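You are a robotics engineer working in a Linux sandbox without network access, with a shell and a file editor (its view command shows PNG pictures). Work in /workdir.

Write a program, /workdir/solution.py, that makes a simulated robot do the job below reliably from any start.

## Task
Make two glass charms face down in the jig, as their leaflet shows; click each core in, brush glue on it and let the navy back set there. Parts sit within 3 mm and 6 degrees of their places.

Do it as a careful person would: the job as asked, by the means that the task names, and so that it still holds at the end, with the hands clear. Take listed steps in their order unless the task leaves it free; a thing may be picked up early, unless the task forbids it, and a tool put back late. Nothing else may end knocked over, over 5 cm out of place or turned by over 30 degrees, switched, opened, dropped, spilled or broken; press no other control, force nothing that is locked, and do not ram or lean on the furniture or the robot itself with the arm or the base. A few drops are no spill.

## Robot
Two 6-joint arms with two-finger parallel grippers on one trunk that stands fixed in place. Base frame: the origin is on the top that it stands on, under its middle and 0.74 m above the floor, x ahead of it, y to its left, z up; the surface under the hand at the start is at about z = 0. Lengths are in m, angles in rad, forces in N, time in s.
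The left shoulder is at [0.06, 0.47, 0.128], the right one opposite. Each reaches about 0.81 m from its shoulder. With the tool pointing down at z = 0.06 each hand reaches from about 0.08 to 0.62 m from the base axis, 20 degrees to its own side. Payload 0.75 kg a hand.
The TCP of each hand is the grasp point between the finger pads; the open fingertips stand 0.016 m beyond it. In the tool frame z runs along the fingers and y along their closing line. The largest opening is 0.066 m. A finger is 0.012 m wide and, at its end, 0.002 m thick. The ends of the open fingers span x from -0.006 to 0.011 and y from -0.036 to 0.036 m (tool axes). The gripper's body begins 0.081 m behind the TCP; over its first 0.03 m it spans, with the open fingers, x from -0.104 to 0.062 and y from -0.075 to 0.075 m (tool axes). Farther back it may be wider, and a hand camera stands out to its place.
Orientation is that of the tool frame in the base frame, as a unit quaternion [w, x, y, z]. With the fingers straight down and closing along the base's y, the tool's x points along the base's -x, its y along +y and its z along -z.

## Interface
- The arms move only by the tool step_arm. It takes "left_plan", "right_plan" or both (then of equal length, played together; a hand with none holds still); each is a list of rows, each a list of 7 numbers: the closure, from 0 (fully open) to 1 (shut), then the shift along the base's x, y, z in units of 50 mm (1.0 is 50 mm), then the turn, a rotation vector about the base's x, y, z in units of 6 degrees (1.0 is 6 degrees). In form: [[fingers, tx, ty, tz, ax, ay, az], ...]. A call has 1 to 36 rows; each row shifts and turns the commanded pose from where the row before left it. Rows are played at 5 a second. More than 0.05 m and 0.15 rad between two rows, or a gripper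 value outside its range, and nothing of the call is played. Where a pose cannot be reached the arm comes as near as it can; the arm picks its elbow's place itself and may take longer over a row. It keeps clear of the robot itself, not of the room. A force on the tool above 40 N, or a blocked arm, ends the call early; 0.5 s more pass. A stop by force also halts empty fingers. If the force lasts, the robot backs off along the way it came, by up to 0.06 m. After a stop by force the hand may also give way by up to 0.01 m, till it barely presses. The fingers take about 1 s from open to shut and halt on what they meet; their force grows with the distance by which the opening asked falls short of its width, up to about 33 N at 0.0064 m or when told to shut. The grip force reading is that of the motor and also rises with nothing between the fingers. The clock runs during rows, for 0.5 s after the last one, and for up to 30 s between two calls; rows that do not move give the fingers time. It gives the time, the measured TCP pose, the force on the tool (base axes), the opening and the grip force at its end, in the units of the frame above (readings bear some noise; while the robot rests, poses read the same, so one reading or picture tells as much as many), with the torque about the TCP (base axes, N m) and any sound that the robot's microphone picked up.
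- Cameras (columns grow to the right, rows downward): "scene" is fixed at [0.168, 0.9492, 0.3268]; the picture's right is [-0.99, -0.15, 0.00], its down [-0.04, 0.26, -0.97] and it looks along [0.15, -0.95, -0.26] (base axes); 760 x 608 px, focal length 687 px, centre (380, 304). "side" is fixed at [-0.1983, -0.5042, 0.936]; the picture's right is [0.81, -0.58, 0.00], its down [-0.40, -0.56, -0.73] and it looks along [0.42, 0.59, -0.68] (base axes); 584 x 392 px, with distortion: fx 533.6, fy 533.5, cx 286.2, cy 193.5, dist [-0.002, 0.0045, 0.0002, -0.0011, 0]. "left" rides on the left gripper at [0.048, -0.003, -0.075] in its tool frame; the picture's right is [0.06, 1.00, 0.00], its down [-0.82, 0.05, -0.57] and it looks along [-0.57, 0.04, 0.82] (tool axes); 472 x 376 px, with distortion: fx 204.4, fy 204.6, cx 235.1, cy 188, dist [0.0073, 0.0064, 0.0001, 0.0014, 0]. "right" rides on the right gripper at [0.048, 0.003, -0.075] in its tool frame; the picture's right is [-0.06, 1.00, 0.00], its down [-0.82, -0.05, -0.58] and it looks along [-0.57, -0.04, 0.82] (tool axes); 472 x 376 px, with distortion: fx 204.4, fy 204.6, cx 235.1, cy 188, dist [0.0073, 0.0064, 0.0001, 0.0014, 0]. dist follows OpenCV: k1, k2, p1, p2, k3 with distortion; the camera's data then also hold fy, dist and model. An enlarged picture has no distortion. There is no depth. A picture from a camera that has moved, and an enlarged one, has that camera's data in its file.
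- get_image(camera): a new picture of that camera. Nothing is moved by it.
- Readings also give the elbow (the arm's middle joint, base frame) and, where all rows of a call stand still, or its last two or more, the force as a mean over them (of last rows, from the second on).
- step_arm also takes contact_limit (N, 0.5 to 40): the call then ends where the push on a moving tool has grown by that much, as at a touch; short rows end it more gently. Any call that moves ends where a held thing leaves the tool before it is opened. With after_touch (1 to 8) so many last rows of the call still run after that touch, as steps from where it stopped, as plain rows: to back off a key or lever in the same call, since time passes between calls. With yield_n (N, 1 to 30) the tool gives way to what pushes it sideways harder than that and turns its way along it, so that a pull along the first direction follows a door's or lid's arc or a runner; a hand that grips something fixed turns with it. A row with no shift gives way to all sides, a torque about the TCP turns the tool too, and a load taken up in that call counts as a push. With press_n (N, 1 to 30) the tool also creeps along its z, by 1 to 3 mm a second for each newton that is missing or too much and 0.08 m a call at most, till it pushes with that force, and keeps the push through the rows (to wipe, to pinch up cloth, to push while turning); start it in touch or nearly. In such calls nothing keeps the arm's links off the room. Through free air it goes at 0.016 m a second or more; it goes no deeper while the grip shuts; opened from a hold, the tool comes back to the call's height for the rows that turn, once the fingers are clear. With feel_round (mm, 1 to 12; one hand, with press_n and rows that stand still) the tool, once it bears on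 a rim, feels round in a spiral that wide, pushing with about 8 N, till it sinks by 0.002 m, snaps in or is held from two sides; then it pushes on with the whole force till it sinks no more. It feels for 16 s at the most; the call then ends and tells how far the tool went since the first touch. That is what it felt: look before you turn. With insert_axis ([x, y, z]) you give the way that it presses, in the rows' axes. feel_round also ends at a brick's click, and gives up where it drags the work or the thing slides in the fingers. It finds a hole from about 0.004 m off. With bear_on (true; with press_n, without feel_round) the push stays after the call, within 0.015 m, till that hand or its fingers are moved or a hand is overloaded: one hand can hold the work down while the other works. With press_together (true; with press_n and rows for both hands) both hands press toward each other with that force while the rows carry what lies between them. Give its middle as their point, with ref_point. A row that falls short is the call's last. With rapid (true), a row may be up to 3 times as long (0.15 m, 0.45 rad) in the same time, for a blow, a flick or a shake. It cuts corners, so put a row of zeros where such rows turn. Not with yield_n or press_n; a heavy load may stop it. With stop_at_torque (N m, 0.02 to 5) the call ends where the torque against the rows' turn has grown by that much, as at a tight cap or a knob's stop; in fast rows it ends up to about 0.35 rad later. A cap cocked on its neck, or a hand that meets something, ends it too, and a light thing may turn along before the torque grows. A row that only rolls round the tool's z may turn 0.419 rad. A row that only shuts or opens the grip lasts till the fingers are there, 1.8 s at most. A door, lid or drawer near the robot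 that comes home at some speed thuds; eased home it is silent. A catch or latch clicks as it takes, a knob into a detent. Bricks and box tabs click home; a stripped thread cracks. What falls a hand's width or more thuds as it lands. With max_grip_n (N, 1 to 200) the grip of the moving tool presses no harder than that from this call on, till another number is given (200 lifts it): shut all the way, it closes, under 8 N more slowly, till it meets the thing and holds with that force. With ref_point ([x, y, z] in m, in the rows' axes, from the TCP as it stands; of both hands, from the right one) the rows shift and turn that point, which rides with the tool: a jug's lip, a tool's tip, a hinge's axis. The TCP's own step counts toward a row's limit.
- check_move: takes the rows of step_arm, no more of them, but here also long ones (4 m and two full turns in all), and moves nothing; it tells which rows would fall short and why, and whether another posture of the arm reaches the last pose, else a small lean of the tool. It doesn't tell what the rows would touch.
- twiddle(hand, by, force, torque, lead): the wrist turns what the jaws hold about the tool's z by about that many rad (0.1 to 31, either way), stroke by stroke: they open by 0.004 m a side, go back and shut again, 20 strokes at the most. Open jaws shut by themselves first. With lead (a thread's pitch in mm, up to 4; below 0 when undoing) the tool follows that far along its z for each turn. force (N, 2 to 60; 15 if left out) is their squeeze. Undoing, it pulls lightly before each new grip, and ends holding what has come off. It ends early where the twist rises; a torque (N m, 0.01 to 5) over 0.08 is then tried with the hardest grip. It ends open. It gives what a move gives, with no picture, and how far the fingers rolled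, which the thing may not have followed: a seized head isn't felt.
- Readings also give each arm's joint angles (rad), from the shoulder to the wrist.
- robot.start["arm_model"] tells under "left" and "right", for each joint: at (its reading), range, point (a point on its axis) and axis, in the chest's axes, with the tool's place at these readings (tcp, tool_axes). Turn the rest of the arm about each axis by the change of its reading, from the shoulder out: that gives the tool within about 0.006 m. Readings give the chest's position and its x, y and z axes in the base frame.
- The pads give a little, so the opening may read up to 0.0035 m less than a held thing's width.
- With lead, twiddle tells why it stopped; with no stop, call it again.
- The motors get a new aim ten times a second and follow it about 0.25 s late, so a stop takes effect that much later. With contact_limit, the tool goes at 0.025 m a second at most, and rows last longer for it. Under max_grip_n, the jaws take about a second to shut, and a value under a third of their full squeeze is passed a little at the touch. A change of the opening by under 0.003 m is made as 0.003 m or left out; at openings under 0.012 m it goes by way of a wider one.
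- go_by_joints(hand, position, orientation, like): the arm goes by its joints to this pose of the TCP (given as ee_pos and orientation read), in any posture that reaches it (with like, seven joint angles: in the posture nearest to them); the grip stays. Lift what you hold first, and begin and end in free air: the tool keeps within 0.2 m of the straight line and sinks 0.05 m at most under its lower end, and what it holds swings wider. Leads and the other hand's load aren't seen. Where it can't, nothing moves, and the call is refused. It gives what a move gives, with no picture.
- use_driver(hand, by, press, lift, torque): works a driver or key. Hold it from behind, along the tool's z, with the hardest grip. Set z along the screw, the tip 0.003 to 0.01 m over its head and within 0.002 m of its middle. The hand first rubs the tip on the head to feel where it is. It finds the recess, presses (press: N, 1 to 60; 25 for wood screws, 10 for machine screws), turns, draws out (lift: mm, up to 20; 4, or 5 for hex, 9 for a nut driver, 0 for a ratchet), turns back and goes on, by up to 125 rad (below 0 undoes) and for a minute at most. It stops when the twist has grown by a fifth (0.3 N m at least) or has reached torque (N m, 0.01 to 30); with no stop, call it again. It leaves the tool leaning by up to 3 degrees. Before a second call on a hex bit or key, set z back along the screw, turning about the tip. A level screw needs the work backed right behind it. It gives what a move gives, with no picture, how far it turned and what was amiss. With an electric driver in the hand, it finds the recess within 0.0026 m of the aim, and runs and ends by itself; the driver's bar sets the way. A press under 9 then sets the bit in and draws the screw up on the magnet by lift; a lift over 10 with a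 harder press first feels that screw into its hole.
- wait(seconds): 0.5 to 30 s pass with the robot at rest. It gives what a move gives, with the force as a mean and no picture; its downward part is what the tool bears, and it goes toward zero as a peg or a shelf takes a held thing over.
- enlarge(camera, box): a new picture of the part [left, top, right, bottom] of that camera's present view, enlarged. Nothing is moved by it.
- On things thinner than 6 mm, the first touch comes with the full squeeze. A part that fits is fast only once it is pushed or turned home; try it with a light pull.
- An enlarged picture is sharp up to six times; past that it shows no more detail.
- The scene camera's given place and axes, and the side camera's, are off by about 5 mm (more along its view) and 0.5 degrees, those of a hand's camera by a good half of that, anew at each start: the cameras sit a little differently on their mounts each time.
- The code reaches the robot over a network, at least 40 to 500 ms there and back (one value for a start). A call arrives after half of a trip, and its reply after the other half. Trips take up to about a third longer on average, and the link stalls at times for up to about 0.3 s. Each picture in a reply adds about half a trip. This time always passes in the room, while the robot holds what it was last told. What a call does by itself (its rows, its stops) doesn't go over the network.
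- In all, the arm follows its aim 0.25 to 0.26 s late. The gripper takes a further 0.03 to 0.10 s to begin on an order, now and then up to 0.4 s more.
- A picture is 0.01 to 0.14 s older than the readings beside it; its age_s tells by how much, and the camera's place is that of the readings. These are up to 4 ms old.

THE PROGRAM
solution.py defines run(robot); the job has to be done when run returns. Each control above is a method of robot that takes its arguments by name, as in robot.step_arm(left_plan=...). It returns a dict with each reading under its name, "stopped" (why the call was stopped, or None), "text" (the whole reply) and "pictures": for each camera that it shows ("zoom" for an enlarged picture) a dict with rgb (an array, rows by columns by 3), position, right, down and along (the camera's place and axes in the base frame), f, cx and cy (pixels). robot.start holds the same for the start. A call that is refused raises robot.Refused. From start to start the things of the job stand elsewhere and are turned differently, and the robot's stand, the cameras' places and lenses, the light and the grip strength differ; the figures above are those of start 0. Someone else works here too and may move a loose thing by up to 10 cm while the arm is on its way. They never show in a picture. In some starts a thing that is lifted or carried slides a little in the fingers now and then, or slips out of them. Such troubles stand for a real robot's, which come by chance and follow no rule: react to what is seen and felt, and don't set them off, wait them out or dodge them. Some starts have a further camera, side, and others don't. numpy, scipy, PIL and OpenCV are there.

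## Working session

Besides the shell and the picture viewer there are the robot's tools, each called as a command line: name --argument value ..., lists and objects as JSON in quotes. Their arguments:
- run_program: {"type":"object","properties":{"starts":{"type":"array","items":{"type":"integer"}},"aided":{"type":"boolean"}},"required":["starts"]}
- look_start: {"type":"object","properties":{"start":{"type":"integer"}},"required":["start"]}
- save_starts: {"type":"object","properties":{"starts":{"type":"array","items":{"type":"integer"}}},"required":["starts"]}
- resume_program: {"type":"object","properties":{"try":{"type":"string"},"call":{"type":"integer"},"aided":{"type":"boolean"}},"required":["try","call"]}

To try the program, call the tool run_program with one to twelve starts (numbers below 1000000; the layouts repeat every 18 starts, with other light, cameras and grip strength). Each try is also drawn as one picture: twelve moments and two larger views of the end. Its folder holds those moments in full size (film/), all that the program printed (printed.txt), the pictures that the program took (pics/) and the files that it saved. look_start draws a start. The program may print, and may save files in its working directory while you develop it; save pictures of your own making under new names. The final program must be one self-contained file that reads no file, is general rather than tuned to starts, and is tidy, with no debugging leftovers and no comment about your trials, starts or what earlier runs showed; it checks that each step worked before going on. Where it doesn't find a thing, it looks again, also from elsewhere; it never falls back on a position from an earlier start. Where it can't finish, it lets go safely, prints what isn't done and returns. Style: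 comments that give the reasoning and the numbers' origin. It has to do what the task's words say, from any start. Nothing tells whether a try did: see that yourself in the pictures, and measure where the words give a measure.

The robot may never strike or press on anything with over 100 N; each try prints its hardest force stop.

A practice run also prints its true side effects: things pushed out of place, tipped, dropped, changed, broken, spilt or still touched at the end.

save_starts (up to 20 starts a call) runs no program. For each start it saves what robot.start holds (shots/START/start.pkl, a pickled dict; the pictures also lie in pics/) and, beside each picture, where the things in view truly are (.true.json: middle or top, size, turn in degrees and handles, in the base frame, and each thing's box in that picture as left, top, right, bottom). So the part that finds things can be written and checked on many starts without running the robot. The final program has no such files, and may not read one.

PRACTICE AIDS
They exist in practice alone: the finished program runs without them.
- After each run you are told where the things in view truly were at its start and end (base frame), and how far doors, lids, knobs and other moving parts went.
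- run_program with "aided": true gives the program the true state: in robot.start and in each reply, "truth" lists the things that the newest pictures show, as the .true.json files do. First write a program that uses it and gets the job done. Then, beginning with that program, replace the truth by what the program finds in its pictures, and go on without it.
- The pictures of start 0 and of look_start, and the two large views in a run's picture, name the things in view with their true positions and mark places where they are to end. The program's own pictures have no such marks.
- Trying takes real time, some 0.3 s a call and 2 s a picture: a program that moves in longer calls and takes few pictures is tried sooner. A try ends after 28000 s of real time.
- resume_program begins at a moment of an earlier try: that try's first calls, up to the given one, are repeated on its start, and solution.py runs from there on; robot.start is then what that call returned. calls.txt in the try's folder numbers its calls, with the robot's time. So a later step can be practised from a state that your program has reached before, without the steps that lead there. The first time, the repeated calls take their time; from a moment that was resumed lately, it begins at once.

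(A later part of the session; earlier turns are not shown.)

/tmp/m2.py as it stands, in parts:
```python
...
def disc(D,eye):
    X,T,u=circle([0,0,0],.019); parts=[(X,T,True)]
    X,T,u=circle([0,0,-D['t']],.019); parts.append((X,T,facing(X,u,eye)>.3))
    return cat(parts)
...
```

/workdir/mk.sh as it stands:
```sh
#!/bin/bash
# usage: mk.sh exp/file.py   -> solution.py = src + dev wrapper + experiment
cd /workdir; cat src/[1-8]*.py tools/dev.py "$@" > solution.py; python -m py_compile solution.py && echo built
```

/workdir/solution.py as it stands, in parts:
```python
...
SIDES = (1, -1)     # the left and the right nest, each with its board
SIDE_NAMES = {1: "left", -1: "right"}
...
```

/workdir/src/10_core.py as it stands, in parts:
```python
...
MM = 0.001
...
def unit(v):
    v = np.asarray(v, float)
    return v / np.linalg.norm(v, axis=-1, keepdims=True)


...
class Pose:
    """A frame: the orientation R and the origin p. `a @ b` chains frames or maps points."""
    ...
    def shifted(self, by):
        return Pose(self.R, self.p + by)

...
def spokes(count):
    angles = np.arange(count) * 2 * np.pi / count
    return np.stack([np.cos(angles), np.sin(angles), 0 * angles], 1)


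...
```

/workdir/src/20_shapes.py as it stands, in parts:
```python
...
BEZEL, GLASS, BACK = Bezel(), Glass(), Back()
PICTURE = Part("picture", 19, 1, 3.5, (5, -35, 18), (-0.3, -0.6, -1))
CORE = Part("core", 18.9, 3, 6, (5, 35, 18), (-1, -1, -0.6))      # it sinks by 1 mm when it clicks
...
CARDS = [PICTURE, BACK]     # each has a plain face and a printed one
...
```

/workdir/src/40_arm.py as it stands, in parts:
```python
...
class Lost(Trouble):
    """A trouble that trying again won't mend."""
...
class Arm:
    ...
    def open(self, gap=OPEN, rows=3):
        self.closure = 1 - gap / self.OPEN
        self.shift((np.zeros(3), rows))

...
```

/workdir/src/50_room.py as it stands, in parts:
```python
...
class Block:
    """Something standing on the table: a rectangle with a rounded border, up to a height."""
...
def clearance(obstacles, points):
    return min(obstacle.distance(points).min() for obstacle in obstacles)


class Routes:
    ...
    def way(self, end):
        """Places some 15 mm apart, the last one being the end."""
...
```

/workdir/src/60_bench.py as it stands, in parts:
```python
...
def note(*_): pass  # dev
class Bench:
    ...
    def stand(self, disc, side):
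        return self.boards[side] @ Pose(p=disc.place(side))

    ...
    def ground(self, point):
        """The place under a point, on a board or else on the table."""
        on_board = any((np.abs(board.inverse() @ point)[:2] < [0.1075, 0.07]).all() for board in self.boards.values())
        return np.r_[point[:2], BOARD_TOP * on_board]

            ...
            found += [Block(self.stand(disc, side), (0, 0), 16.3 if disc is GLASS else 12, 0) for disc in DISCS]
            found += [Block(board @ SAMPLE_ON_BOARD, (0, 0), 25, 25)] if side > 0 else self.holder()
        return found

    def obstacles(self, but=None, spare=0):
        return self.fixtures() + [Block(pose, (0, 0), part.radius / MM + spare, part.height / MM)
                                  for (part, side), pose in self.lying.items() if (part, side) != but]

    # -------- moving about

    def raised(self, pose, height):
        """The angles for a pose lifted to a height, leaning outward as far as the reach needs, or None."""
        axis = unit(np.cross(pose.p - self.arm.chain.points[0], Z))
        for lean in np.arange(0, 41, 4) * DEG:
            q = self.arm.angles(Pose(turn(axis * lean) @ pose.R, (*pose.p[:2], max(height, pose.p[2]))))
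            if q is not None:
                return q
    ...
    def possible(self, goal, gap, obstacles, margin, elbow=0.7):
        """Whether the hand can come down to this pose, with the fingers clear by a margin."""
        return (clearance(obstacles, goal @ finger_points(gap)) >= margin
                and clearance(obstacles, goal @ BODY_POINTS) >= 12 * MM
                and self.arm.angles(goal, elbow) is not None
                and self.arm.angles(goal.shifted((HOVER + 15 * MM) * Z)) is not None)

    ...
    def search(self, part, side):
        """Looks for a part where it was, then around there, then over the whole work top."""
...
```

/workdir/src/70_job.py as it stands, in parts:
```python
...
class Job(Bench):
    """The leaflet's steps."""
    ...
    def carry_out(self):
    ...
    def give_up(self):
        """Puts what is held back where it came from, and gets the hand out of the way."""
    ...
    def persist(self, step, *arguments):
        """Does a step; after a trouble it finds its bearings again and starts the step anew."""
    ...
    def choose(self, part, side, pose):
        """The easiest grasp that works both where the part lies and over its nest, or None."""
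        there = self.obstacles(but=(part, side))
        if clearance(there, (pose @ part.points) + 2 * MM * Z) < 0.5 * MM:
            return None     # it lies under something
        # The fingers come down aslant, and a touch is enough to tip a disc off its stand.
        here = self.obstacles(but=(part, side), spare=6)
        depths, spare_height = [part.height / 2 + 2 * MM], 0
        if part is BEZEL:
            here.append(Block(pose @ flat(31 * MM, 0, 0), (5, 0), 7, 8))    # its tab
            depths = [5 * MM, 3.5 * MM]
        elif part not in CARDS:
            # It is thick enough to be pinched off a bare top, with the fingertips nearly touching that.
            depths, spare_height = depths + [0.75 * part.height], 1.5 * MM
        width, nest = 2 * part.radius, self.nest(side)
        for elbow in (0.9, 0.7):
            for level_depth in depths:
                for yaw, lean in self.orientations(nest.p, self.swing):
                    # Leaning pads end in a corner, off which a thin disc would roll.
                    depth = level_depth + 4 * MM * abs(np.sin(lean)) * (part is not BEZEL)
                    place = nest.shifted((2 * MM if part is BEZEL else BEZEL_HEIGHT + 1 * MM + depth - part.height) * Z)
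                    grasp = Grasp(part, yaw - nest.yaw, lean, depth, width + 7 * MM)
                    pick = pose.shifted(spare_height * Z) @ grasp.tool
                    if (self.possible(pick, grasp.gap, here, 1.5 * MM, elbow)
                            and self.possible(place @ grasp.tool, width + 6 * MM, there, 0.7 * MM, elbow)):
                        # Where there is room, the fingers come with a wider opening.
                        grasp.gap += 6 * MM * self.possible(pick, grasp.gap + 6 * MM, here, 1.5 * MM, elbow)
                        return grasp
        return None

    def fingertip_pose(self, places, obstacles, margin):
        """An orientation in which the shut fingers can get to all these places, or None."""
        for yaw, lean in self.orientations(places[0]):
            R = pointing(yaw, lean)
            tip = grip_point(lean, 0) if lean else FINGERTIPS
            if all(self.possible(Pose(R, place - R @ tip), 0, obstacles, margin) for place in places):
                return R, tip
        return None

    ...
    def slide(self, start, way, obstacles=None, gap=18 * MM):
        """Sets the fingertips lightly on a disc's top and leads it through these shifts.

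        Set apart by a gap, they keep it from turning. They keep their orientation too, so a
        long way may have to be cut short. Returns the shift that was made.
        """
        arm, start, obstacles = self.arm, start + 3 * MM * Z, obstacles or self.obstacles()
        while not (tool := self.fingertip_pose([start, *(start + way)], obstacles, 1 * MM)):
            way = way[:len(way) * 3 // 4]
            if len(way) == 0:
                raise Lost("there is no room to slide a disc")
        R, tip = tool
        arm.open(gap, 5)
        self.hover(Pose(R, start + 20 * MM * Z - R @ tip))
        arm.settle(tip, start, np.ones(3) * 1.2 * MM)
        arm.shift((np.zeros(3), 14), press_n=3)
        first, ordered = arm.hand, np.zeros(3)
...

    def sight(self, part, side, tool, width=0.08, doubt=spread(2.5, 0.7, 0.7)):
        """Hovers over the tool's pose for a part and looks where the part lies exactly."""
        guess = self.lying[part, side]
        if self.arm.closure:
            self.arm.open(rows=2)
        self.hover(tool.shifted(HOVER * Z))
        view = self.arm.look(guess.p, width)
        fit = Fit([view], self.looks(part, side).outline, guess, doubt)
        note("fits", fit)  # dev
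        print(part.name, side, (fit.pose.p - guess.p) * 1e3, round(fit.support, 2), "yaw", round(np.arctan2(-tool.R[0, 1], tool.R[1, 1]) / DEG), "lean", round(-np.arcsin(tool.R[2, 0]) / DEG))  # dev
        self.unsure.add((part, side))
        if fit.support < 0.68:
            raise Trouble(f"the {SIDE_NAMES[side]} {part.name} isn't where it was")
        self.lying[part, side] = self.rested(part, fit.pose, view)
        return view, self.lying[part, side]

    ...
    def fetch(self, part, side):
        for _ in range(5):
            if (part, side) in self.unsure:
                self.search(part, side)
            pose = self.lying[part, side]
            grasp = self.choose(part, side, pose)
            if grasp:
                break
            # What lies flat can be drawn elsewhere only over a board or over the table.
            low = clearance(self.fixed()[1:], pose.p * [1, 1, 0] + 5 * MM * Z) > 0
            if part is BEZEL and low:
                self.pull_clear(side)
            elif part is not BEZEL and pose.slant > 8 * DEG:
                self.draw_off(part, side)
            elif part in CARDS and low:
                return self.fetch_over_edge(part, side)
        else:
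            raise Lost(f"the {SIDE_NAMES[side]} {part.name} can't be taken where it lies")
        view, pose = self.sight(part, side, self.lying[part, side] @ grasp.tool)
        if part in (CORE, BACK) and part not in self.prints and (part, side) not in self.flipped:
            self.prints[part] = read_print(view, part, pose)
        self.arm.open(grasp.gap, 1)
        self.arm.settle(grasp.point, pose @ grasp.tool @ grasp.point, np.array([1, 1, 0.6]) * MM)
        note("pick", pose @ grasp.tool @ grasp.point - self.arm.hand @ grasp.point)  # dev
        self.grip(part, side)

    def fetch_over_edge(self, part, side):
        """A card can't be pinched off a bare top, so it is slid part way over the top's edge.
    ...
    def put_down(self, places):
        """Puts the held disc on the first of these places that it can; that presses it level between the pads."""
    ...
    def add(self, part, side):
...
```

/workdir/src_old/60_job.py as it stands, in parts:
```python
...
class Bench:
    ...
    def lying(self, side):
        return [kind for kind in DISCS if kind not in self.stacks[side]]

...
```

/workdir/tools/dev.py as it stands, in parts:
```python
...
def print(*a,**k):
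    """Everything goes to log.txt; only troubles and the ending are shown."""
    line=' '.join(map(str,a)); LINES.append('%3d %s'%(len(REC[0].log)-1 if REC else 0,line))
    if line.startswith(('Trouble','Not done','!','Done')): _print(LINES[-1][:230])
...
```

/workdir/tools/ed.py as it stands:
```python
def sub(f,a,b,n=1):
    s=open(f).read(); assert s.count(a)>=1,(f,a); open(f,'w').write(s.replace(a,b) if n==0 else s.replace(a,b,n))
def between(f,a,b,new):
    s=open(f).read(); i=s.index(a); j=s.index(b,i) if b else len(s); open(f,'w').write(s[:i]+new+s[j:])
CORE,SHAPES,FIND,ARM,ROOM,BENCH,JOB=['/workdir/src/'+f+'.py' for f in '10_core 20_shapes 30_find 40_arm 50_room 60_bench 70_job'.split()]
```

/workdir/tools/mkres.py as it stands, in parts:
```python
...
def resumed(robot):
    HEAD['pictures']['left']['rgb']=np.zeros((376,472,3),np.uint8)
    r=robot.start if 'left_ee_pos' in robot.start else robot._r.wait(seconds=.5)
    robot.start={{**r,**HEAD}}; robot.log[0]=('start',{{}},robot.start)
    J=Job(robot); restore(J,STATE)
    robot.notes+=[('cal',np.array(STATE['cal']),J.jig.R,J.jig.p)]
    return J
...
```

```bash
cd /workdir && sed -n 1,140p src/20_shapes.py; cat exp/all.py; cat tools/dev.py; cat tools/ed.py
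```

```text
# ---------------------------------------------------------------- shapes
# Lengths are measured from pictures of the things, in mm.

LIGHTER = np.ones(3)

# A finger's inner face in the tool frame, y counted outward from half the opening: a point
# 25 mm up its back, the two corners of its tip, and a point 25 mm up its front.
FINGER = np.array([[13.4, 13.0, -10.1], [8.6, -0.1, 14.9], [-1.35, -0.1, 15.05], [-10.25, 2.3, -9.95]]) * MM
FINGER_END = 1.8 * MM    # thickness of the tip
PAD_CORNER, PAD_WIDTH = np.array([9.3, 0, 15.8]) * MM, 11 * MM    # the corner on the camera's side
FINGERTIPS = PAD_CORNER - PAD_WIDTH / 2 * X                       # the middle of their ends

NEST_Y = 40 * MM         # the nests' middles along the jig
NEST_TOP = 20 * MM
BOARD_TOP = 8 * MM
BOARD_BORDER, TABLE_BORDER = 4.6 * MM, 6.6 * MM     # the wood round a board's mat and round the grey top


def finger_corners(side, gap):
    return (FINGER + Y * gap / 2) * [1, side, 1]


def grip_point(lean, height):
    """The middle of the pads at this height over their lowest corner, in the tool frame."""
    back = min(height / max(np.sin(abs(lean)), 1e-6), PAD_WIDTH) / 2
    up = (height - back * np.sin(abs(lean))) / np.cos(lean)
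    return PAD_CORNER - [back if lean >= 0 else PAD_WIDTH - back, 0, up]


def finger_points(gap):
    """Points on the fingers' last 25 mm, in the tool frame."""
    half = gap / 2 / MM
    rings = [(15.8, -1.7, 9.5, 2), (11, -3.5, 10, 4.2), (5, -5.5, 11, 7), (-10, -10.5, 13.5, 13)]
    return np.array([(x, side * (half + y), z) for z, front, back, thick in rings for side in (-1, 1)
                     for x in np.linspace(front, back, 4) for y in (0, thick)]) * MM


# The gripper's body (from the robot's description and pictures): the fingers' roots, the rail
# that they run on and, across that, the two camera brackets.
BODY_POINTS = np.array(
    [(x, y, -45) for x in (-20, 28) for y in np.linspace(-60, 60, 7)]
    + [(x, y, z) for x in np.linspace(-34, 36, 4) for y in np.linspace(-75, 75, 9) for z in (-81, -108, -135)]
    + [(x, y, -115) for x in (-20, 28) for y in (-105, 105)]
    + [(x, y, z) for x in (-115, -95, -75, -55, 50, 65) for y in (-32, 0, 32) for z in (-81, -108, -135)]) * MM


def finger_outline(gap):
    edges = []
    for side in (-1, 1):
        back, near, far, front = finger_corners(side, gap)
        edges += [segment(near + side * FINGER_END * Y, back, X, LIGHTER, 16),
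                  segment(near, far, -side * Y, LIGHTER, 12),
                  segment(far, front, -side * Y, LIGHTER, 16)]
    return sum(edges[1:], edges[0])


def jig_outline(eye, empty=True):
    """The jig's edges that turn away from the eye: there no wall or shadow lies beside them."""
    edges = []
    for side in (-1, 1):
        nest = Pose(p=side * NEST_Y * Y)
        rim = circle(29.8 * MM, 19.5 * MM, -LIGHTER, 90).placed(nest)
        edges.append(rim[rim.facing(eye) < -0.05])
        if empty:
            hole = circle(16.35 * MM, 20.4 * MM, LIGHTER, 60).placed(nest)
            edges.append(hole[hole.facing(eye) > 0.05])
    corners = np.array([[1, 1, 1], [-1, 1, 1], [-1, -1, 1], [1, -1, 1]]) * [39.9, 79.9, 11.0] * MM
    for a, b in zip(corners, np.roll(corners, -1, 0)):
        edge = segment(a, b, np.cross(unit(b - a), Z), [-0.1, 0.5, 0.8], 24)   # brown to grey
        passing = edge.points + (eye - edge.points) * (NEST_TOP - a[2]) / (eye[2] - a[2])
        clear = np.hypot(passing[:, 0], np.abs(passing[:, 1]) - NEST_Y) > 32 * MM
        edges.append(edge[clear & (edge.facing(eye) < -0.03)])
    return sum(edges[1:], edges[0])


def board_outline(eye):
    """Where a board's green mat meets its wooden border."""
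    corners = np.array([[1, 1, 1], [-1, 1, 1], [-1, -1, 1], [1, -1, 1]]) * [103, 65.3, 8] * MM
    edges = [segment(a, b, np.cross(unit(b - a), Z), [1, 0.6, 0.3], 20)
             for a, b in zip(corners, np.roll(corners, -1, 0))]
    return sum(edges[1:], edges[0])


def ledge_outline(border):
    """Where the redder border of a board or of the table begins, to both sides of a disc."""
    left, right = (segment(border * X + side * 22 * MM * Y, border * X + side * 42 * MM * Y, -X, [1, 0, -1], 20)
                   for side in (-1, 1))
    return lambda eye: left + right


BEZEL_RADIUS, BEZEL_HEIGHT, BEZEL_MOUTH, BEZEL_LIP = np.array([21.5, 7.8, 20.12, 17.2]) * MM
TAB_TOP = 7.3 * MM
PINS = 24.3 * MM * spokes(8)[1::2]     # around each nest; they leave a bezel 0.8 mm of play


def passing(points, eye, z):
    """How far from the z axis the lines of sight to these points cross the height z."""
    at = points + (eye - points) * (z - points[:, 2:]) / (eye[2] - points[:, 2:])
    return np.hypot(at[:, 0], at[:, 1])


def rim_outline(eye):
    """Both edges of a bezel's top. Polished brass is bright or dark as the light falls."""
    return circle(BEZEL_RADIUS, BEZEL_HEIGHT, 0, 96) + circle(BEZEL_MOUTH, BEZEL_HEIGHT, 0, 96)


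class Part:
    """A kind of round part. Its frame is in the middle of its wall's foot.

    `seat` is the frame's height over the nest when the part is in place, and `stand` its place
    on the left board; the right board is the mirror image. `to_brass` is the change of colour
    from its face to the bezel around it.
    """
    dome, contrast = 0.0, 0.2
    force = 4                 # a card buckles under a hard grip

    def __init__(self, name, radius, height, seat, stand=(0, 0, 0), to_brass=0):
        self.name, self.radius, self.height, self.seat = name, radius * MM, height * MM, seat * MM
        self.stand, self.face = np.array(stand) * MM, circle(self.radius, self.height, to_brass, 96)
        self.points = self.radius * spokes(24) + self.height * Z

    def place(self, side):
        return self.stand * [1, side, 1]

    def outline(self, eye):
        """The far half of the top edge and the near half of the foot."""
        top, foot = circle(self.radius, self.height, 0), circle(self.radius, 0, 0)
        return top[top.facing(eye) < 0] + foot[foot.facing(eye) > 0]

    def in_bezel(self, pose):
        """Its outline in a bezel's frame, less what the bezel's wall hides."""
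        face = self.face.placed(pose)
        return lambda eye: face[(face.points[:, 2] > BEZEL_HEIGHT)
                                | (passing(face.points, eye, BEZEL_HEIGHT) < BEZEL_MOUTH - 0.3 * MM)]


class Bezel(Part):
    """The brass ring. Its x axis runs along its tab."""
def experiment(robot):
    J=Job(robot); J.carry_out(); print('! time',round(J.arm.reply['time']))
    for i,(n,k,r) in enumerate(robot.log):
        if r.get('stopped') and 'left the tool' not in r['stopped']: print('! stop',i,{a:b for a,b in k.items() if a!='left_plan'},r['stopped'][:80],r['left_contact_force'],r.get('heard'))


import pickle, time, traceback
np.set_printoptions(linewidth=200,suppress=True,precision=2)
class Rec:
    def __init__(s,robot): s._r=robot; s.start=robot.start; s.Refused=robot.Refused; s.log=[('start',{},robot.start)]; s.notes=[]
    def __getattr__(s,name):
        def f(**k):
            r=getattr(s._r,name)(**k); s.log.append((name,k,r)); return r
        return f
    def save(s):
        out=[]
        for n,k,r in s.log:
            r=dict(r); r['pictures']={c:{**p,'rgb':cv2.imencode('.png',np.asarray(p['rgb']))[1]} for c,p in r.get('pictures',{}).items() if n!='start' or c=='left'}; out.append((n,k,r))
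        pickle.dump(out,open('log.pkl','wb')); pickle.dump(s.notes,open('notes.pkl','wb'))
REC=[]; _print=print; LINES=[]
def print(*a,**k):
    """Everything goes to log.txt; only troubles and the ending are shown."""
    line=' '.join(map(str,a)); LINES.append('%3d %s'%(len(REC[0].log)-1 if REC else 0,line))
    if line.startswith(('Trouble','Not done','!','Done')): _print(LINES[-1][:230])
def run(robot):
    rec=Rec(robot); REC[:]=[rec]; LINES[:]=[]
    try: experiment(rec)
    except Exception: print('!',traceback.format_exc()[-200:]); LINES.append(traceback.format_exc())
    finally: rec.save(); open('log.txt','w').write('\n'.join(LINES)+'\n')
def state_of(J):
    P=lambda p:None if p is None else (p.R.tolist(),p.p.tolist())
    return dict(cal=next(n for n in REC[0].notes if n[0]=='cal')[1].tolist(),jig=P(J.jig),leaflet=P(J.leaflet),boards={s:P(b) for s,b in J.boards.items()},call=len(REC[0].log)-1,
        lying={(k[0].name,k[1]):P(p) for k,p in J.lying.items()},unsure=[(k[0].name,k[1]) for k in J.unsure],flipped=[(k[0].name,k[1]) for k in J.flipped],stacks={s:len(v) for s,v in J.stacks.items()},closure=J.arm.closure,slack=J.arm.slack.tolist(),
        held=J.held and ((J.held[0][0].name,J.held[0][1]),P(J.held[1])),prints={k.name:v.round(5).tolist() for k,v in J.prints.items()},spun=list(J.spun),brush=P(J.brush),taken=P(J.taken_at),letgo=P(J.let_go_at))
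def truth_text(T): return ' '.join('%s(%d,%d y%d t%d z%d)'%(t['name'][:3],round(t['centre'][0]*1e3),round(t['centre'][1]*1e3),t['yaw'],t['tilt'],round(t['foot_top_z'][1]*1e3)) for t in T)
def note(tag,*a):
    rec=REC[0]; i=len(rec.log)-1
    if tag=='cal': rec.notes.append((tag,)+a); print('cal',a[0]*1e3)
    elif tag in('state','trouble'):
        if any(n[0]=='cal' for n in rec.notes): rec.notes.append(('state',state_of(a[0])))
    elif tag=='fits':
        rec.notes.append((i,tag,[(m.view.pixels(f.pose.inverse()@c,m.points),f.on_edge[-len(m.points):]) for f in a if hasattr(f,'on_edge') for m,c in zip(f.matches[-1:],f.cameras[-1:])]))
    else:
        rec.notes.append((i,tag)+a)
        if tag in('pick','lay','stroke'): print('  ',tag,*[x*1e3 for x in a])
        if tag=='held': print('   held',a[0]*1e3,round(a[1][1]/DEG,1),round(a[2],2))
        if tag=='nest': print('   nest',a[0]*1e3,round(a[1],2),a[2][:2]*1e3,round(a[3],2))
        if tag=='inspect':
            print('   inspect tab',round(a[4]/DEG),round(a[5],2),'TRUE',truth_text([t for t in rec.log[-1][2].get('truth',[]) if np.hypot(*(np.array(t['centre'])-a[3])[:2])<.025]))
def tell(name):
    print('   T',truth_text([t for t in REC[0].log[-1][2].get('truth',[]) if name in t['name']]))
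def restore(J,S):
    P=lambda p:None if p is None else Pose(np.array(p[0]),p[1]); parts={p.name:p for p in [BEZEL]+DISCS}
    J.arm.model.set(np.array(S['cal'])); J.arm.closure=S['closure']; J.arm.slack=np.array(S['slack'])
    J.jig=P(S['jig']); J.leaflet=P(S['leaflet']); J.boards={s:P(b) for s,b in S['boards'].items()}
    J.stacks={s:([BEZEL]+DISCS)[:n] for s,n in S['stacks'].items()}
    J.lying={(parts[k[0]],k[1]):P(p) for k,p in S['lying'].items()}; J.unsure={(parts[k[0]],k[1]) for k in S['unsure']}
    J.flipped={(parts[k[0]],k[1]) for k in S.get('flipped',[])}
    J.held=S['held'] and ((parts[S['held'][0][0]],S['held'][0][1]),P(S['held'][1])); J.brush=P(S['brush']); J.prints={parts[k]:np.array(v) for k,v in S.get('prints',{}).items()}; J.spun=set(S.get('spun',[])); J.taken_at=P(S['taken']); J.let_go_at=P(S.get('letgo'))
def sub(f,a,b,n=1):
    s=open(f).read(); assert s.count(a)>=1,(f,a); open(f,'w').write(s.replace(a,b) if n==0 else s.replace(a,b,n))
def between(f,a,b,new):
    s=open(f).read(); i=s.index(a); j=s.index(b,i) if b else len(s); open(f,'w').write(s[:i]+new+s[j:])
CORE,SHAPES,FIND,ARM,ROOM,BENCH,JOB=['/workdir/src/'+f+'.py' for f in '10_core 20_shapes 30_find 40_arm 50_room 60_bench 70_job'.split()]
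```

```bash
cd /workdir && tail -30 runs/092_start75/log.txt | cut -c1-200; cat tools/mkres.py; cat exp/rest.py; sed -n 140,227p src/20_shapes.py
```

```text
378   holder [ 0.03 -0.17 -0.25] 0.91
378   standing 0.83 4
383 back 1 [-0.02 -0.78 -0.29] 0.94 yaw -24 lean 0
387    pick [-0.85  0.27 -0.36]
393    held [-0.22  0.03 -0.19] -0.3 0.99
393    nest [ 0.02 -0.13  0.6 ] 0.84 [-0.23  1.07] 0.98
393   print 0.97 0
393   tab 0
395    lay [  0.34   0.59 -12.  ]
400    nest [-0.4   0.05  0.25] 0.84 [-0.14  1.02] 0.88
400    in bezel 0.92 0.92
400   print 0.98 0
400    inspect tab 0 0 TRUE bra(294,201 y-93 t0 z28) gla(285,201 y-90 t0 z23) pic(285,201 y-90 t0 z24) nav(284,200 y-90 t0 z29) ink(285,201 y-90 t0 z28)
400    disc at [-0.42 -0.66  0.  ] 0
400    tab -2
404 back -1 [0.18 0.28 0.01] 0.92 yaw -65 lean 20
408    pick [0.52 0.49 0.35]
414    held [ 0.38 -0.1  -0.4 ] 0.1 0.96
414    nest [-0.01  0.5   0.56] 0.86 [-0.11 -1.06] 0.96
414   print 0.94 0
414   tab 0
418    lay [  0.02  -0.5  -14.29]
423    nest [0.09 0.09 0.05] 0.85 [-0.13 -1.07] 0.8
423    in bezel 0.91 0.91
423   print 0.98 0
423    inspect tab 0 0 TRUE bra(294,119 y-90 t0 z28) gla(285,119 y-90 t0 z23) pic(285,119 y-90 t0 z24) nav(285,119 y-90 t0 z29) ink(285,119 y-89 t0 z28)
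423    disc at [ 0.1  -0.43  0.  ] 0
423    tab 1
427 Done: both charms are made.
427 ! time 1111
# usage: mkres.py run call exp.py : solution.py that resumes with the knowledge of the last state note at or before that call
from lib import *
run=sys.argv[1]; call=int(sys.argv[2]); log=load('runs/'+run); N=notes('runs/'+run); st=log[0][2]
SS=[n[1] for n in N if n[0]=='state']; print('states at',[s['call'] for s in SS])
S=[s for s in SS if s['call']<=call][-1]
pic={k:(np.asarray(v).tolist() if k!='rgb' else None) for k,v in st['pictures']['left'].items()}
head={'arm_model':st['arm_model'],'chest position':st['chest position'],'pictures':{'left':pic}}
txt=f'''
STATE={S!r}
HEAD={head!r}
def resumed(robot):
    HEAD['pictures']['left']['rgb']=np.zeros((376,472,3),np.uint8)
    r=robot.start if 'left_ee_pos' in robot.start else robot._r.wait(seconds=.5)
    robot.start={{**r,**HEAD}}; robot.log[0]=('start',{{}},robot.start)
    J=Job(robot); restore(J,STATE)
    robot.notes+=[('cal',np.array(STATE['cal']),J.jig.R,J.jig.p)]
    return J
'''
open('exp/_head.py','w').write(txt); os.system('./mk.sh exp/_head.py '+' '.join(sys.argv[3:]))
print('resume at call',S['call'],S['stacks'])
def experiment(robot):
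    J=resumed(robot); steps=J.steps()[1:]
    first=next(i for i,s in enumerate(steps) if s[0]==FIRST); J.steps=lambda:steps[first:first+COUNT]
    if J.arm.hand.p[2]<.06: J.arm.rise(HOVER)
    J.carry_out()
    """The brass ring. Its x axis runs along its tab."""
    force = 12

    def __init__(self):
        super().__init__("bezel", BEZEL_RADIUS / MM, BEZEL_HEIGHT / MM, 0)
        tab = np.array([(27, 0), (33, -5), (33, 5), (38, -4), (38, 4), (40.5, 0)]) * MM
        self.points = np.vstack([self.points, np.c_[tab, [TAB_TOP] * len(tab)]])

    def outline(self, eye):
        foot, lip = circle(BEZEL_RADIUS, 0, 0), circle(BEZEL_LIP, 1.2 * MM, 0)
        return (rim_outline(eye) + foot[passing(foot.points, eye, BEZEL_HEIGHT) > BEZEL_RADIUS + 0.5 * MM]
                + lip[passing(lip.points, eye, BEZEL_HEIGHT) < BEZEL_MOUTH - 0.5 * MM])


class Glass(Part):
    """Clear but for a pale ring at its rim; its dome hangs under its frame."""
    dome, contrast = 5 * MM, 0.06

    def __init__(self):
        super().__init__("glass", 19, 2, 1.3, (-75, 35, 19))
        # Against the brass the ring looks 0.2 mm wider than it does in the open.
        self.face = (circle(19.2 * MM, self.height, (0.1, -0.2, -1), 96)
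                     + circle(18.1 * MM, self.height, (0, 0.4, 1), 96))

    def outline(self, eye):
        return super().outline(eye) + circle(17.9 * MM, self.height, 0)


class Back(Part):
    """Its sharpest edge is where the navy print ends, just inside the pale cut edge."""

    def __init__(self):
        super().__init__("back", 19, 1, 8, (77, -35, 18))
        self.face = circle(18.75 * MM, self.height, LIGHTER, 96)

    def outline(self, eye):
        return self.face


BEZEL, GLASS, BACK = Bezel(), Glass(), Back()
PICTURE = Part("picture", 19, 1, 3.5, (5, -35, 18), (-0.3, -0.6, -1))
CORE = Part("core", 18.9, 3, 6, (5, 35, 18), (-1, -1, -0.6))      # it sinks by 1 mm when it clicks
DISCS = [GLASS, PICTURE, CORE, BACK]
CARDS = [PICTURE, BACK]     # each has a plain face and a printed one

# The brush and its holder share a frame while it stands there: on the table under their middle.
BRUSH_ON_BOARD = Pose(p=np.array([71, -35, 0]) * MM)
SAMPLE_ON_BOARD = Pose(p=np.array([70, 35, 0]) * MM)     # a finished charm, at the same place on the left
SAMPLE_PICTURE = 14 * MM     # the height of its picture, which lies like one on a stand turned over about y
BRUSH_GRIP = 70 * MM
BRUSH_RADIUS, BRUSH_TIP, BRUSH_TOP, HOLDER_RADIUS, HOLDER_TOP = np.array([8, 14, 122, 17, 44]) * MM


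def flanks(eye, low, high):
    """The two straight edges of an upright cylinder or cone; its ends are (radius, height)."""
    angle, half = np.arctan2(eye[1], eye[0]), np.arccos(low[0] / np.hypot(eye[0], eye[1]))
    left, right = (segment(low[0] * out + low[1] * Z, high[0] * out + high[1] * Z, out, 0, 24)
                   for out in (turn(Z * (angle + half)) @ X, turn(Z * (angle - half)) @ X))
    return left + right


def band(eye, radius, z, change):
    """The near half of a ring at which an upright cylinder changes colour, going up."""
    ring = circle(radius, z, change, 48)
    ring = ring[ring.facing(eye) > 0.3]
    return Outline(ring.points, ring.along, Z, change)


def holder_outline(eye):
    foot, top = circle(HOLDER_RADIUS, 8 * MM, [-0.2, 1, 0.8]), circle(HOLDER_RADIUS, HOLDER_TOP, 0)
    sight = unit((top.points - eye)[:, :2])
    beside_brush = np.abs(sight[:, 0] * eye[1] - sight[:, 1] * eye[0]) > BRUSH_RADIUS + 1.5 * MM
    return (foot[foot.facing(eye) > 0] + top[beside_brush | (top.facing(eye) > 0)]
            + flanks(eye, (HOLDER_RADIUS, 8 * MM), (HOLDER_RADIUS, HOLDER_TOP)))


def standing_brush_outline(eye):
    """The blue handle with its pale label."""
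    return (flanks(eye, (8.1 * MM, HOLDER_TOP), (8.1 * MM, BRUSH_TOP))
            + band(eye, 8.15 * MM, 62.1 * MM, [1, 0.6, 0.3]))


def held_brush_outline(eye):
    """Below the fingers: the label's end, the blue handle, the golden ferrule and the grey bristles."""
    bristles, ferrule, neck, shoulder, label = np.array(
        [[3.35, 18.2], [3.45, 25.1], [4.5, 38.1], [7.95, 41.5], [8.05, 62.1]]) * MM
    return (flanks(eye, bristles, ferrule) + flanks(eye, ferrule, neck) + flanks(eye, shoulder, label)
            + band(eye, *ferrule, [0.2, 0, -1]) + band(eye, *neck, [-1, -0.3, 0.7]) + band(eye, *label, [1, 0.6, 0.3]))
```

```bash
cd /workdir && cat runs/091_start75/printed.txt | cut -c1-200; grep -n -i "left the tool\|stopped" runs/091_start75/calls.txt | cut -c1-200 | head; wc -l runs/091_start75/calls.txt; tail -22 runs/091_start75/calls.txt | cut -c1-130; python tools/mkres.py 092_start75 130 exp/rest.py
```

```text
Trouble: the held thing has left the fingers.
Not done, because the left glass can't be taken where it lies: laying the left glass, laying the right glass, laying the left picture, laying the right picture, laying the left core, clicking the left
131 runs/091_start75/calls.txt
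110 241.9 s step_arm
111 242.2 s enlarge
112 247.3 s step_arm
113 247.6 s get_image
114 249.4 s step_arm
115 249.6 s get_image
116 251.8 s step_arm
117 252.1 s get_image
118 253.8 s step_arm
119 254.0 s get_image
120 255.4 s step_arm
121 255.7 s get_image
122 258.3 s step_arm
123 258.6 s get_image
124 264.4 s step_arm
125 264.8 s enlarge
126 267.7 s step_arm
127 268.0 s enlarge
128 270.7 s step_arm
129 270.9 s enlarge
130 272.0 s step_arm
131 276.6 s step_arm
built
states at [38, 38, 67, 94, 126, 154, 175, 197, 219, 228, 239, 243, 296, 305, 342, 368, 378, 400, 423, 427]
resume at call 126 {1: 2, -1: 1}
```

```bash
cd /workdir && cp -r src src_bak7 && cat > tools/e1.py <<'EOF'
from ed import *
sub(ROOM,'''    return min(obstacle.distance(points).min() for obstacle in obstacles)''','''    return min((obstacle.distance(points).min() for obstacle in obstacles), default=np.inf)''')
between(BENCH,'    def obstacles(self','    # -------- moving about','''    def loose(self, but=None, spare=0):
        return [Block(pose, (0, 0), part.radius / MM + spare, part.height / MM)
                for (part, side), pose in self.lying.items() if (part, side) != but]

    def obstacles(self, but=None, spare=0):
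        return self.fixtures() + self.loose(but, spare)

''')
sub(JOB,'''        there = self.obstacles(but=(part, side))
        if clearance(there, (pose @ part.points) + 2 * MM * Z) < 0.5 * MM:
            return None     # it lies under something
''','''        there, rim = self.obstacles(but=(part, side)), pose @ part.points + 2 * MM * Z
        # A fallen disc may touch a stand, but it mustn't lie under a part that it would lift along.
        if clearance(there if part is BEZEL else self.loose(but=(part, side)), rim) < 0.5 * MM:
            return None
''')
sub(JOB,'''    def fingertip_pose(self, places, obstacles, margin):
        """An orientation in which the shut fingers can get to all these places, or None."""''','''    def fingertip_pose(self, places, obstacles, margin, gap=0):
        """An orientation in which the fingertips can get to all these places, or None."""''')
sub(JOB,"self.possible(Pose(R, place - R @ tip), 0, obstacles, margin)","self.possible(Pose(R, place - R @ tip), gap, obstacles, margin)")
sub(JOB,'''        while not (tool := self.fingertip_pose([start, *(start + way)], obstacles, 1 * MM)):
''','''        while not (tool := self.fingertip_pose([start, *(start + way)], obstacles, 1 * MM, gap)
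                   or self.fingertip_pose([start, *(start + way)], obstacles, 1 * MM)):
''')
sub(JOB,'''    def sight(self, part''','''    def draw_free(self, disc, side):
        """Slides a level disc that is hemmed in to a near and roomy place on the same top."""
        key, found = (disc, side), []
        pose, fixtures, obstacles = self.lying[key], self.fixtures(), self.obstacles(but=key)
        rim, level = pose @ disc.points, self.ground(pose.p)[2]
        for distance, direction in product(np.arange(15, 76, 10) * MM, spokes(24)):
            by = distance * direction
            # The round disc slides off what it only grazes.
            if (clearance(fixtures, np.linspace(5 * MM * direction, by, 8)[:, None] + rim) > -2 * MM
                    and all(self.ground(point)[2] == level for point in pose.p + by + 8 * MM * spokes(4))):
                room = clearance([o for o in obstacles if o.distance(pose.p + by + 1.0 * Z) < 1 - rim[0, 2]], rim + by)
                found.append((distance + 4 * max(12 * MM - room, 0), by))
        for _, by in sorted(found, key=lambda way: way[0])[:20]:
            if self.choose(disc, side, pose.shifted(by)):
                break
        else:
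            raise Lost(f"the {SIDE_NAMES[side]} {disc.name} can't be taken where it lies")
        self.unsure.add(key)
        top = pose.p + (disc.height + disc.dome * (key in self.flipped)) * Z
        self.lying[key] = pose.shifted(self.slide(top, np.array([by]), obstacles))

    def sight(self, part''')
sub(JOB,'''            elif part in CARDS and low:
                return self.fetch_over_edge(part, side)
''','''            elif part in CARDS and low:
                return self.fetch_over_edge(part, side)
            elif part is not BEZEL:
                self.draw_free(part, side)
''')
EOF
python tools/e1.py; sed -n 1,120p src/10_core.py
```

```text
from itertools import product

import cv2
import numpy as np
from scipy.ndimage import distance_transform_edt, gaussian_filter1d, maximum_filter1d, uniform_filter1d
from scipy.spatial.transform import Rotation

MM = 0.001
DEG = np.pi / 180
X, Y, Z = np.eye(3)


# ---------------------------------------------------------------- geometry

def unit(v):
    v = np.asarray(v, float)
    return v / np.linalg.norm(v, axis=-1, keepdims=True)


def wrap(angle):
    return (angle + np.pi) % (2 * np.pi) - np.pi


def turn(vector):
    """The rotation matrix of a rotation vector."""
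    return cv2.Rodrigues(np.array(vector, float))[0]


def turn_between(first, second):
    """The rotation vector, in base axes, that takes one orientation to another."""
    return Rotation.from_matrix(second @ first.T).as_rotvec()


class Pose:
    """A frame: the orientation R and the origin p. `a @ b` chains frames or maps points."""

    def __init__(self, R=np.eye(3), p=(0, 0, 0)):
        self.R, self.p = R, np.array(p, float)

    def __matmul__(self, other):
        if isinstance(other, Pose):
            return Pose(self.R @ other.R, self.R @ other.p + self.p)
        return np.asarray(other) @ self.R.T + self.p

    def inverse(self):
        return Pose(self.R.T, -self.R.T @ self.p)

    def shifted(self, by):
        return Pose(self.R, self.p + by)

    def nudged(self, x):
        """Shifted by x[:3] and turned about its own origin by x[3:], both in base axes."""
        return Pose(turn(x[3:]) @ self.R, self.p + x[:3])

    @property
    def yaw(self):
        return np.arctan2(self.R[1, 0], self.R[0, 0])

    @property
    def slant(self):
        return np.arccos(np.clip(self.R[2, 2], -1, 1))


def flat(x, y, z, yaw=0.0):
    return Pose(turn(Z * yaw), (x, y, z))


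def pointing(yaw, lean):
    """The tool's orientation: fingers down, leaning by `lean` toward the heading `yaw`.

    The closing line stays level, and the hand camera is on the side opposite to `yaw`.
    """
    return turn(Z * yaw) @ turn(-Y * lean) @ np.diag([-1.0, 1, -1])


def least_squares(misfit, sigma, softness, start=None, rounds=5):
    """Gauss-Newton with a prior of width `sigma` about zero.

    Misfits beyond `softness` count less and less (Cauchy), as they are mostly wrong matches.
    """
    sigma = np.asarray(sigma, float)
    x = np.zeros(len(sigma)) if start is None else start / sigma
    for _ in range(rounds):
        r = misfit(x * sigma)
        J = np.stack([misfit((x + 1e-3 * e) * sigma) - r for e in np.eye(len(x))], 1) / 1e-3
        step = np.zeros(len(x))
        for _ in range(3):
            w = 1 / (1 + ((r + J @ step) / softness) ** 2) / softness ** 2
            H = J.T @ (w[:, None] * J) + np.eye(len(x))
            step = -np.linalg.solve(H, J.T @ (w * r) + x)
        x = x + step
    return x * sigma


class Chain:
    """The six joints of an arm, from robot.start["arm_model"]."""

    def __init__(self, start, hand):
        model, chest = start["arm_model"][hand], np.array(start["chest position"])
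        ranges = np.array(model["range"])
        self.used = ranges[:, 1] > ranges[:, 0]
        self.low, self.high = ranges[self.used].T
        self.at = np.array(model["at"])[self.used]
        self.points = np.array(model["point"])[self.used] + chest
        self.axes = unit(np.array(model["axis"])[self.used])
        self.tool = Pose(Rotation.from_matrix(np.array(model["tool_axes"]).T).as_matrix(),
                         model["tcp"] + chest)

    def links(self, q):
        """The tool's pose, and each joint's axis and point, at the angles q."""
        frame, axes, points = Pose(), [], []
        for axis, point, angle in zip(self.axes, self.points, q - self.at):
            axes.append(frame.R @ axis)
            points.append(frame @ point)
            R = turn(axis * angle)
            frame = frame @ Pose(R, point - R @ point)
        return frame @ self.tool, np.array(axes), np.array(points)

    def forward(self, q):
        return self.links(q)[0]
```

```bash
cd /workdir && cat > tools/e2.py <<'EOF'
from ed import *
between(JOB,'    def draw_free(self','    def sight(self, part','''    def draw_free(self, disc, side):
        """Slides a level disc that is hemmed in to a near and roomy place on the same top."""
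        key, ways = (disc, side), []
        pose, fixtures, obstacles = self.lying[key], self.fixtures(), self.obstacles(but=key)
        start, rim = self.ground(pose.p), pose @ disc.points
        for distance, direction in product(np.arange(15, 76, 10) * MM, spokes(24)):
            by = distance * direction
            # The round disc slides off what it only grazes.
            if (clearance(fixtures, np.linspace(5 * MM * direction, by, 8)[:, None] + rim) > -2 * MM
                    and all(self.ground(point)[2] == start[2] for point in start + by + 8 * MM * spokes(4))):
                room = clearance(obstacles, start + by + disc.radius * spokes(24) + 12 * MM * Z)
                ways.append((distance + 4 * max(12 * MM - room, 0), by))
        for _, by in sorted(ways, key=lambda way: way[0])[:20]:
            if self.choose(disc, side, pose.shifted(by)):
                break
        else:
            raise Lost(f"the {SIDE_NAMES[side]} {disc.name} can't be taken where it lies")
        self.unsure.add(key)
        top = pose.p + (disc.height + disc.dome * (key in self.flipped)) * Z
        self.lying[key] = pose.shifted(self.slide(top, np.array([by]), obstacles))

''')
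EOF
python tools/e2.py; cat > exp/g75.py <<'EOF'
def experiment(robot):
    J=resumed(robot); J.arm.open(rows=2); J.unsure.add((GLASS,1))
    steps=J.steps()[1:]
    first=next(i for i,s in enumerate(steps) if s[0]=='laying the left glass'); J.steps=lambda:steps[first:first+1]
    J.carry_out()
EOF
python tools/mkres.py 092_start75 94 exp/g75.py
```

```text
built
states at [38, 38, 67, 94, 126, 154, 175, 197, 219, 228, 239, 243, 296, 305, 342, 368, 378, 400, 423, 427]
resume at call 94 {1: 1, -1: 1}
```

resume_program --try "091_start75" --call 129 --aided true

```text
start 75: the program ran to its end; ended at 377 s after 47 calls; force stops 0; side effects: none; picture: runs/093_start75/film.png
truly, at the start (base frame, m): brass bezel middle [0.108, 0.164, 0.004], turned -178.0 degrees; glass cabochon middle [0.207, 0.392, 0.018], turned -69.0 degrees; picture disc middle [0.307, 0.355, 0.019], turned -69.0 degrees; navy card back middle [0.374, 0.381, 0.019], turned -69.0 degrees; brass bezel middle [0.411, 0.147, 0.004], turned -1.0 degrees; glass cabochon middle [0.235, -0.088, 0.018], turned -74.0 degrees; picture disc middle [0.293, 0.002, 0.019], turned -74.0 degrees; navy card back middle [0.362, 0.021, 0.019], turned -74.0 degrees; inked core middle [0.281, 0.421, 0.02], turned -69.0 degrees; inked core middle [0.312, -0.066, 0.02], turned -74.0 degrees; album page middle [0.375, -0.463, 0.017], turned -90.0 degrees; album page middle [0.375, -0.551, 0.017], turned -90.0 degrees; album front cover middle [0.375, -0.375, 0.018], turned -90.0 degrees; album leaflet middle [0.559, -0.375, 0.133], turned -90.0 degrees; page board middle [0.375, -0.375, 0.008], turned -90.0 degrees; nut board middle [0.245, -0.525, 0.004], turned -90.0 degrees
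truly, at the end (base frame, m): brass bezel middle [0.294, 0.201, 0.024], turned -89.0 degrees; glass cabochon middle [0.285, 0.2, 0.02], turned -88.0 degrees; picture disc middle [0.306, 0.355, 0.019], turned -69.0 degrees; navy card back middle [0.374, 0.381, 0.019], turned -69.0 degrees; brass bezel middle [0.295, 0.12, 0.024], turned -89.0 degrees; glass cabochon middle [0.235, -0.088, 0.018], turned -74.0 degrees; picture disc middle [0.293, 0.002, 0.019], turned -74.0 degrees; navy card back middle [0.362, 0.021, 0.019], turned -74.0 degrees; inked core middle [0.281, 0.421, 0.02], turned -69.0 degrees; inked core middle [0.312, -0.066, 0.02], turned -74.0 degrees; album page middle [0.375, -0.463, 0.017], turned -90.0 degrees; album page middle [0.375, -0.551, 0.017], turned -90.0 degrees; left layer board middle [0.289, 0.386, 0.009], turned -69.0 degrees; album front cover middle [0.375, -0.375, 0.018], turned -90.0 degrees; album leaflet middle [0.559, -0.375, 0.133], turned -90.0 degrees; page board middle [0.375, -0.375, 0.008], turned -90.0 degrees
 47 Done: both charms are made.
```

```bash
cd /workdir && cut -c1-150 runs/093_start75/log.txt | head -30; cat exp/lean.py | head -40; cat > exp/hem.py <<'EOF'
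def experiment(robot):
    J=Job(robot); J.persist(J.prepare); note("state",J); arm=J.arm
    for side in SIDES:
        J.persist(J.add,BEZEL,side)
    note("state",J)
    for disc,side,neighbour in ((GLASS,1,CORE),(CORE,-1,PICTURE)):
        key=(disc,side); b=J.boards[side]
        try:
            J.persist(J.fetch,disc,side)
            spot=b@(np.array([-40,-10*side,8])*MM+disc.dome*Z)
            J.put_down([spot])
            J.search(*key)
            pose=J.lying[key]; goal=J.stand(neighbour,side).p
            d=(goal-pose.p)*[1,1,0]; by=d-unit(d)*31.5*MM
            J.lying[key]=pose.shifted(J.slide(pose.p+disc.height*Z,np.array([by]),J.obstacles(but=key))); J.unsure.add(key)
            J.search(*key); note("state",J)
            print('! gap to neighbour',np.linalg.norm((J.lying[key].p-goal)[:2])*1e3,'grasp',J.choose(disc,side,J.lying[key]) is not None)
            if disc is CORE:
                for p in (GLASS,PICTURE):
                    if p is GLASS: J.persist(J.add,p,side)
            J.persist(J.add,disc,side); print('! laid',disc.name)
        except Trouble as t: print('! failed',t); J.give_up(); J.held=None
EOF
./mk.sh exp/hem.py
```

```text
  5   examine glass [206.22 392.7    3.26] 31 0.59 flipped
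 17 board 1 [-0.22  0.18 -0.  ] 0
 17 board -1 [ 0.17  0.03 -0.  ] 0
 19   ring [229.06 365.2   11.  ] 0.9
 23   examine glass [226.66 366.38  14.05] 0 0.94 
 27 glass 1 [-0.02 -0.01 -0.01] 0.79 yaw -24 lean 0
 30    pick [ 0.21 -0.31  0.25]
 36    held [ 0.2  -0.24  1.05] 1.1 0.86
 36    nest [-0.13 -0.18  0.47] 0.78 [-0.29  0.49] 0.96
 42    lay [ -0.34  -0.34 -10.37]
 47    nest [-0.16  0.11  0.19] 0.89 [-0.18  0.47] 0.97
 47    in bezel 0.84 0.84
 47    inspect tab 0 0 TRUE bra(294,201 y-89 t0 z28) gla(285,200 y-88 t0 z23)
 47    disc at [ 0.11 -0.09  0.  ] 0
 47    tab 2
 47 Done: both charms are made.
def experiment(robot):
    J=Job(robot); plain=J.steps(); steps=[]; done=set()
    def far(side):
        if 'far' in done: return
        if not J.held: J.fetch_right_side_up(PICTURE,side)
        ob=J.obstacles(); done.add('far')
        for c in([.41,.3,0],[.40,.16,0],[.33,.48,0],[.30,-.15,0]):
            c=np.array(c)
            if clearance(ob[1:],c+2*MM*Z)>.032:
                print('! card put at',(c*1e3).round()); J.put_down([c+5*MM*Z]); return
    def flip(part,side):
        if (part,side) in done: return
        done.add((part,side)); J.turn_over(part,side); print('! flipped on purpose',part.name,(J.lying[part,side].p*1e3).round())
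    for s in plain:
        if s[1]==J.add and s[2] is PICTURE and s[3]==1: steps.append(('far',far,s[3]))
        if s[1]==J.add and s[2] in(PICTURE,CORE) and s[3]==-1: steps.append(('flip',flip,s[2],s[3]))
        steps.append(s)
        if s[0]=='clicking the right core in': break
    J.steps=lambda:steps; J.carry_out()
    for l in list(LINES):
        if ('examine' in l and 'bezel' not in l) or 'shown' in l: print('!',l)
built
```

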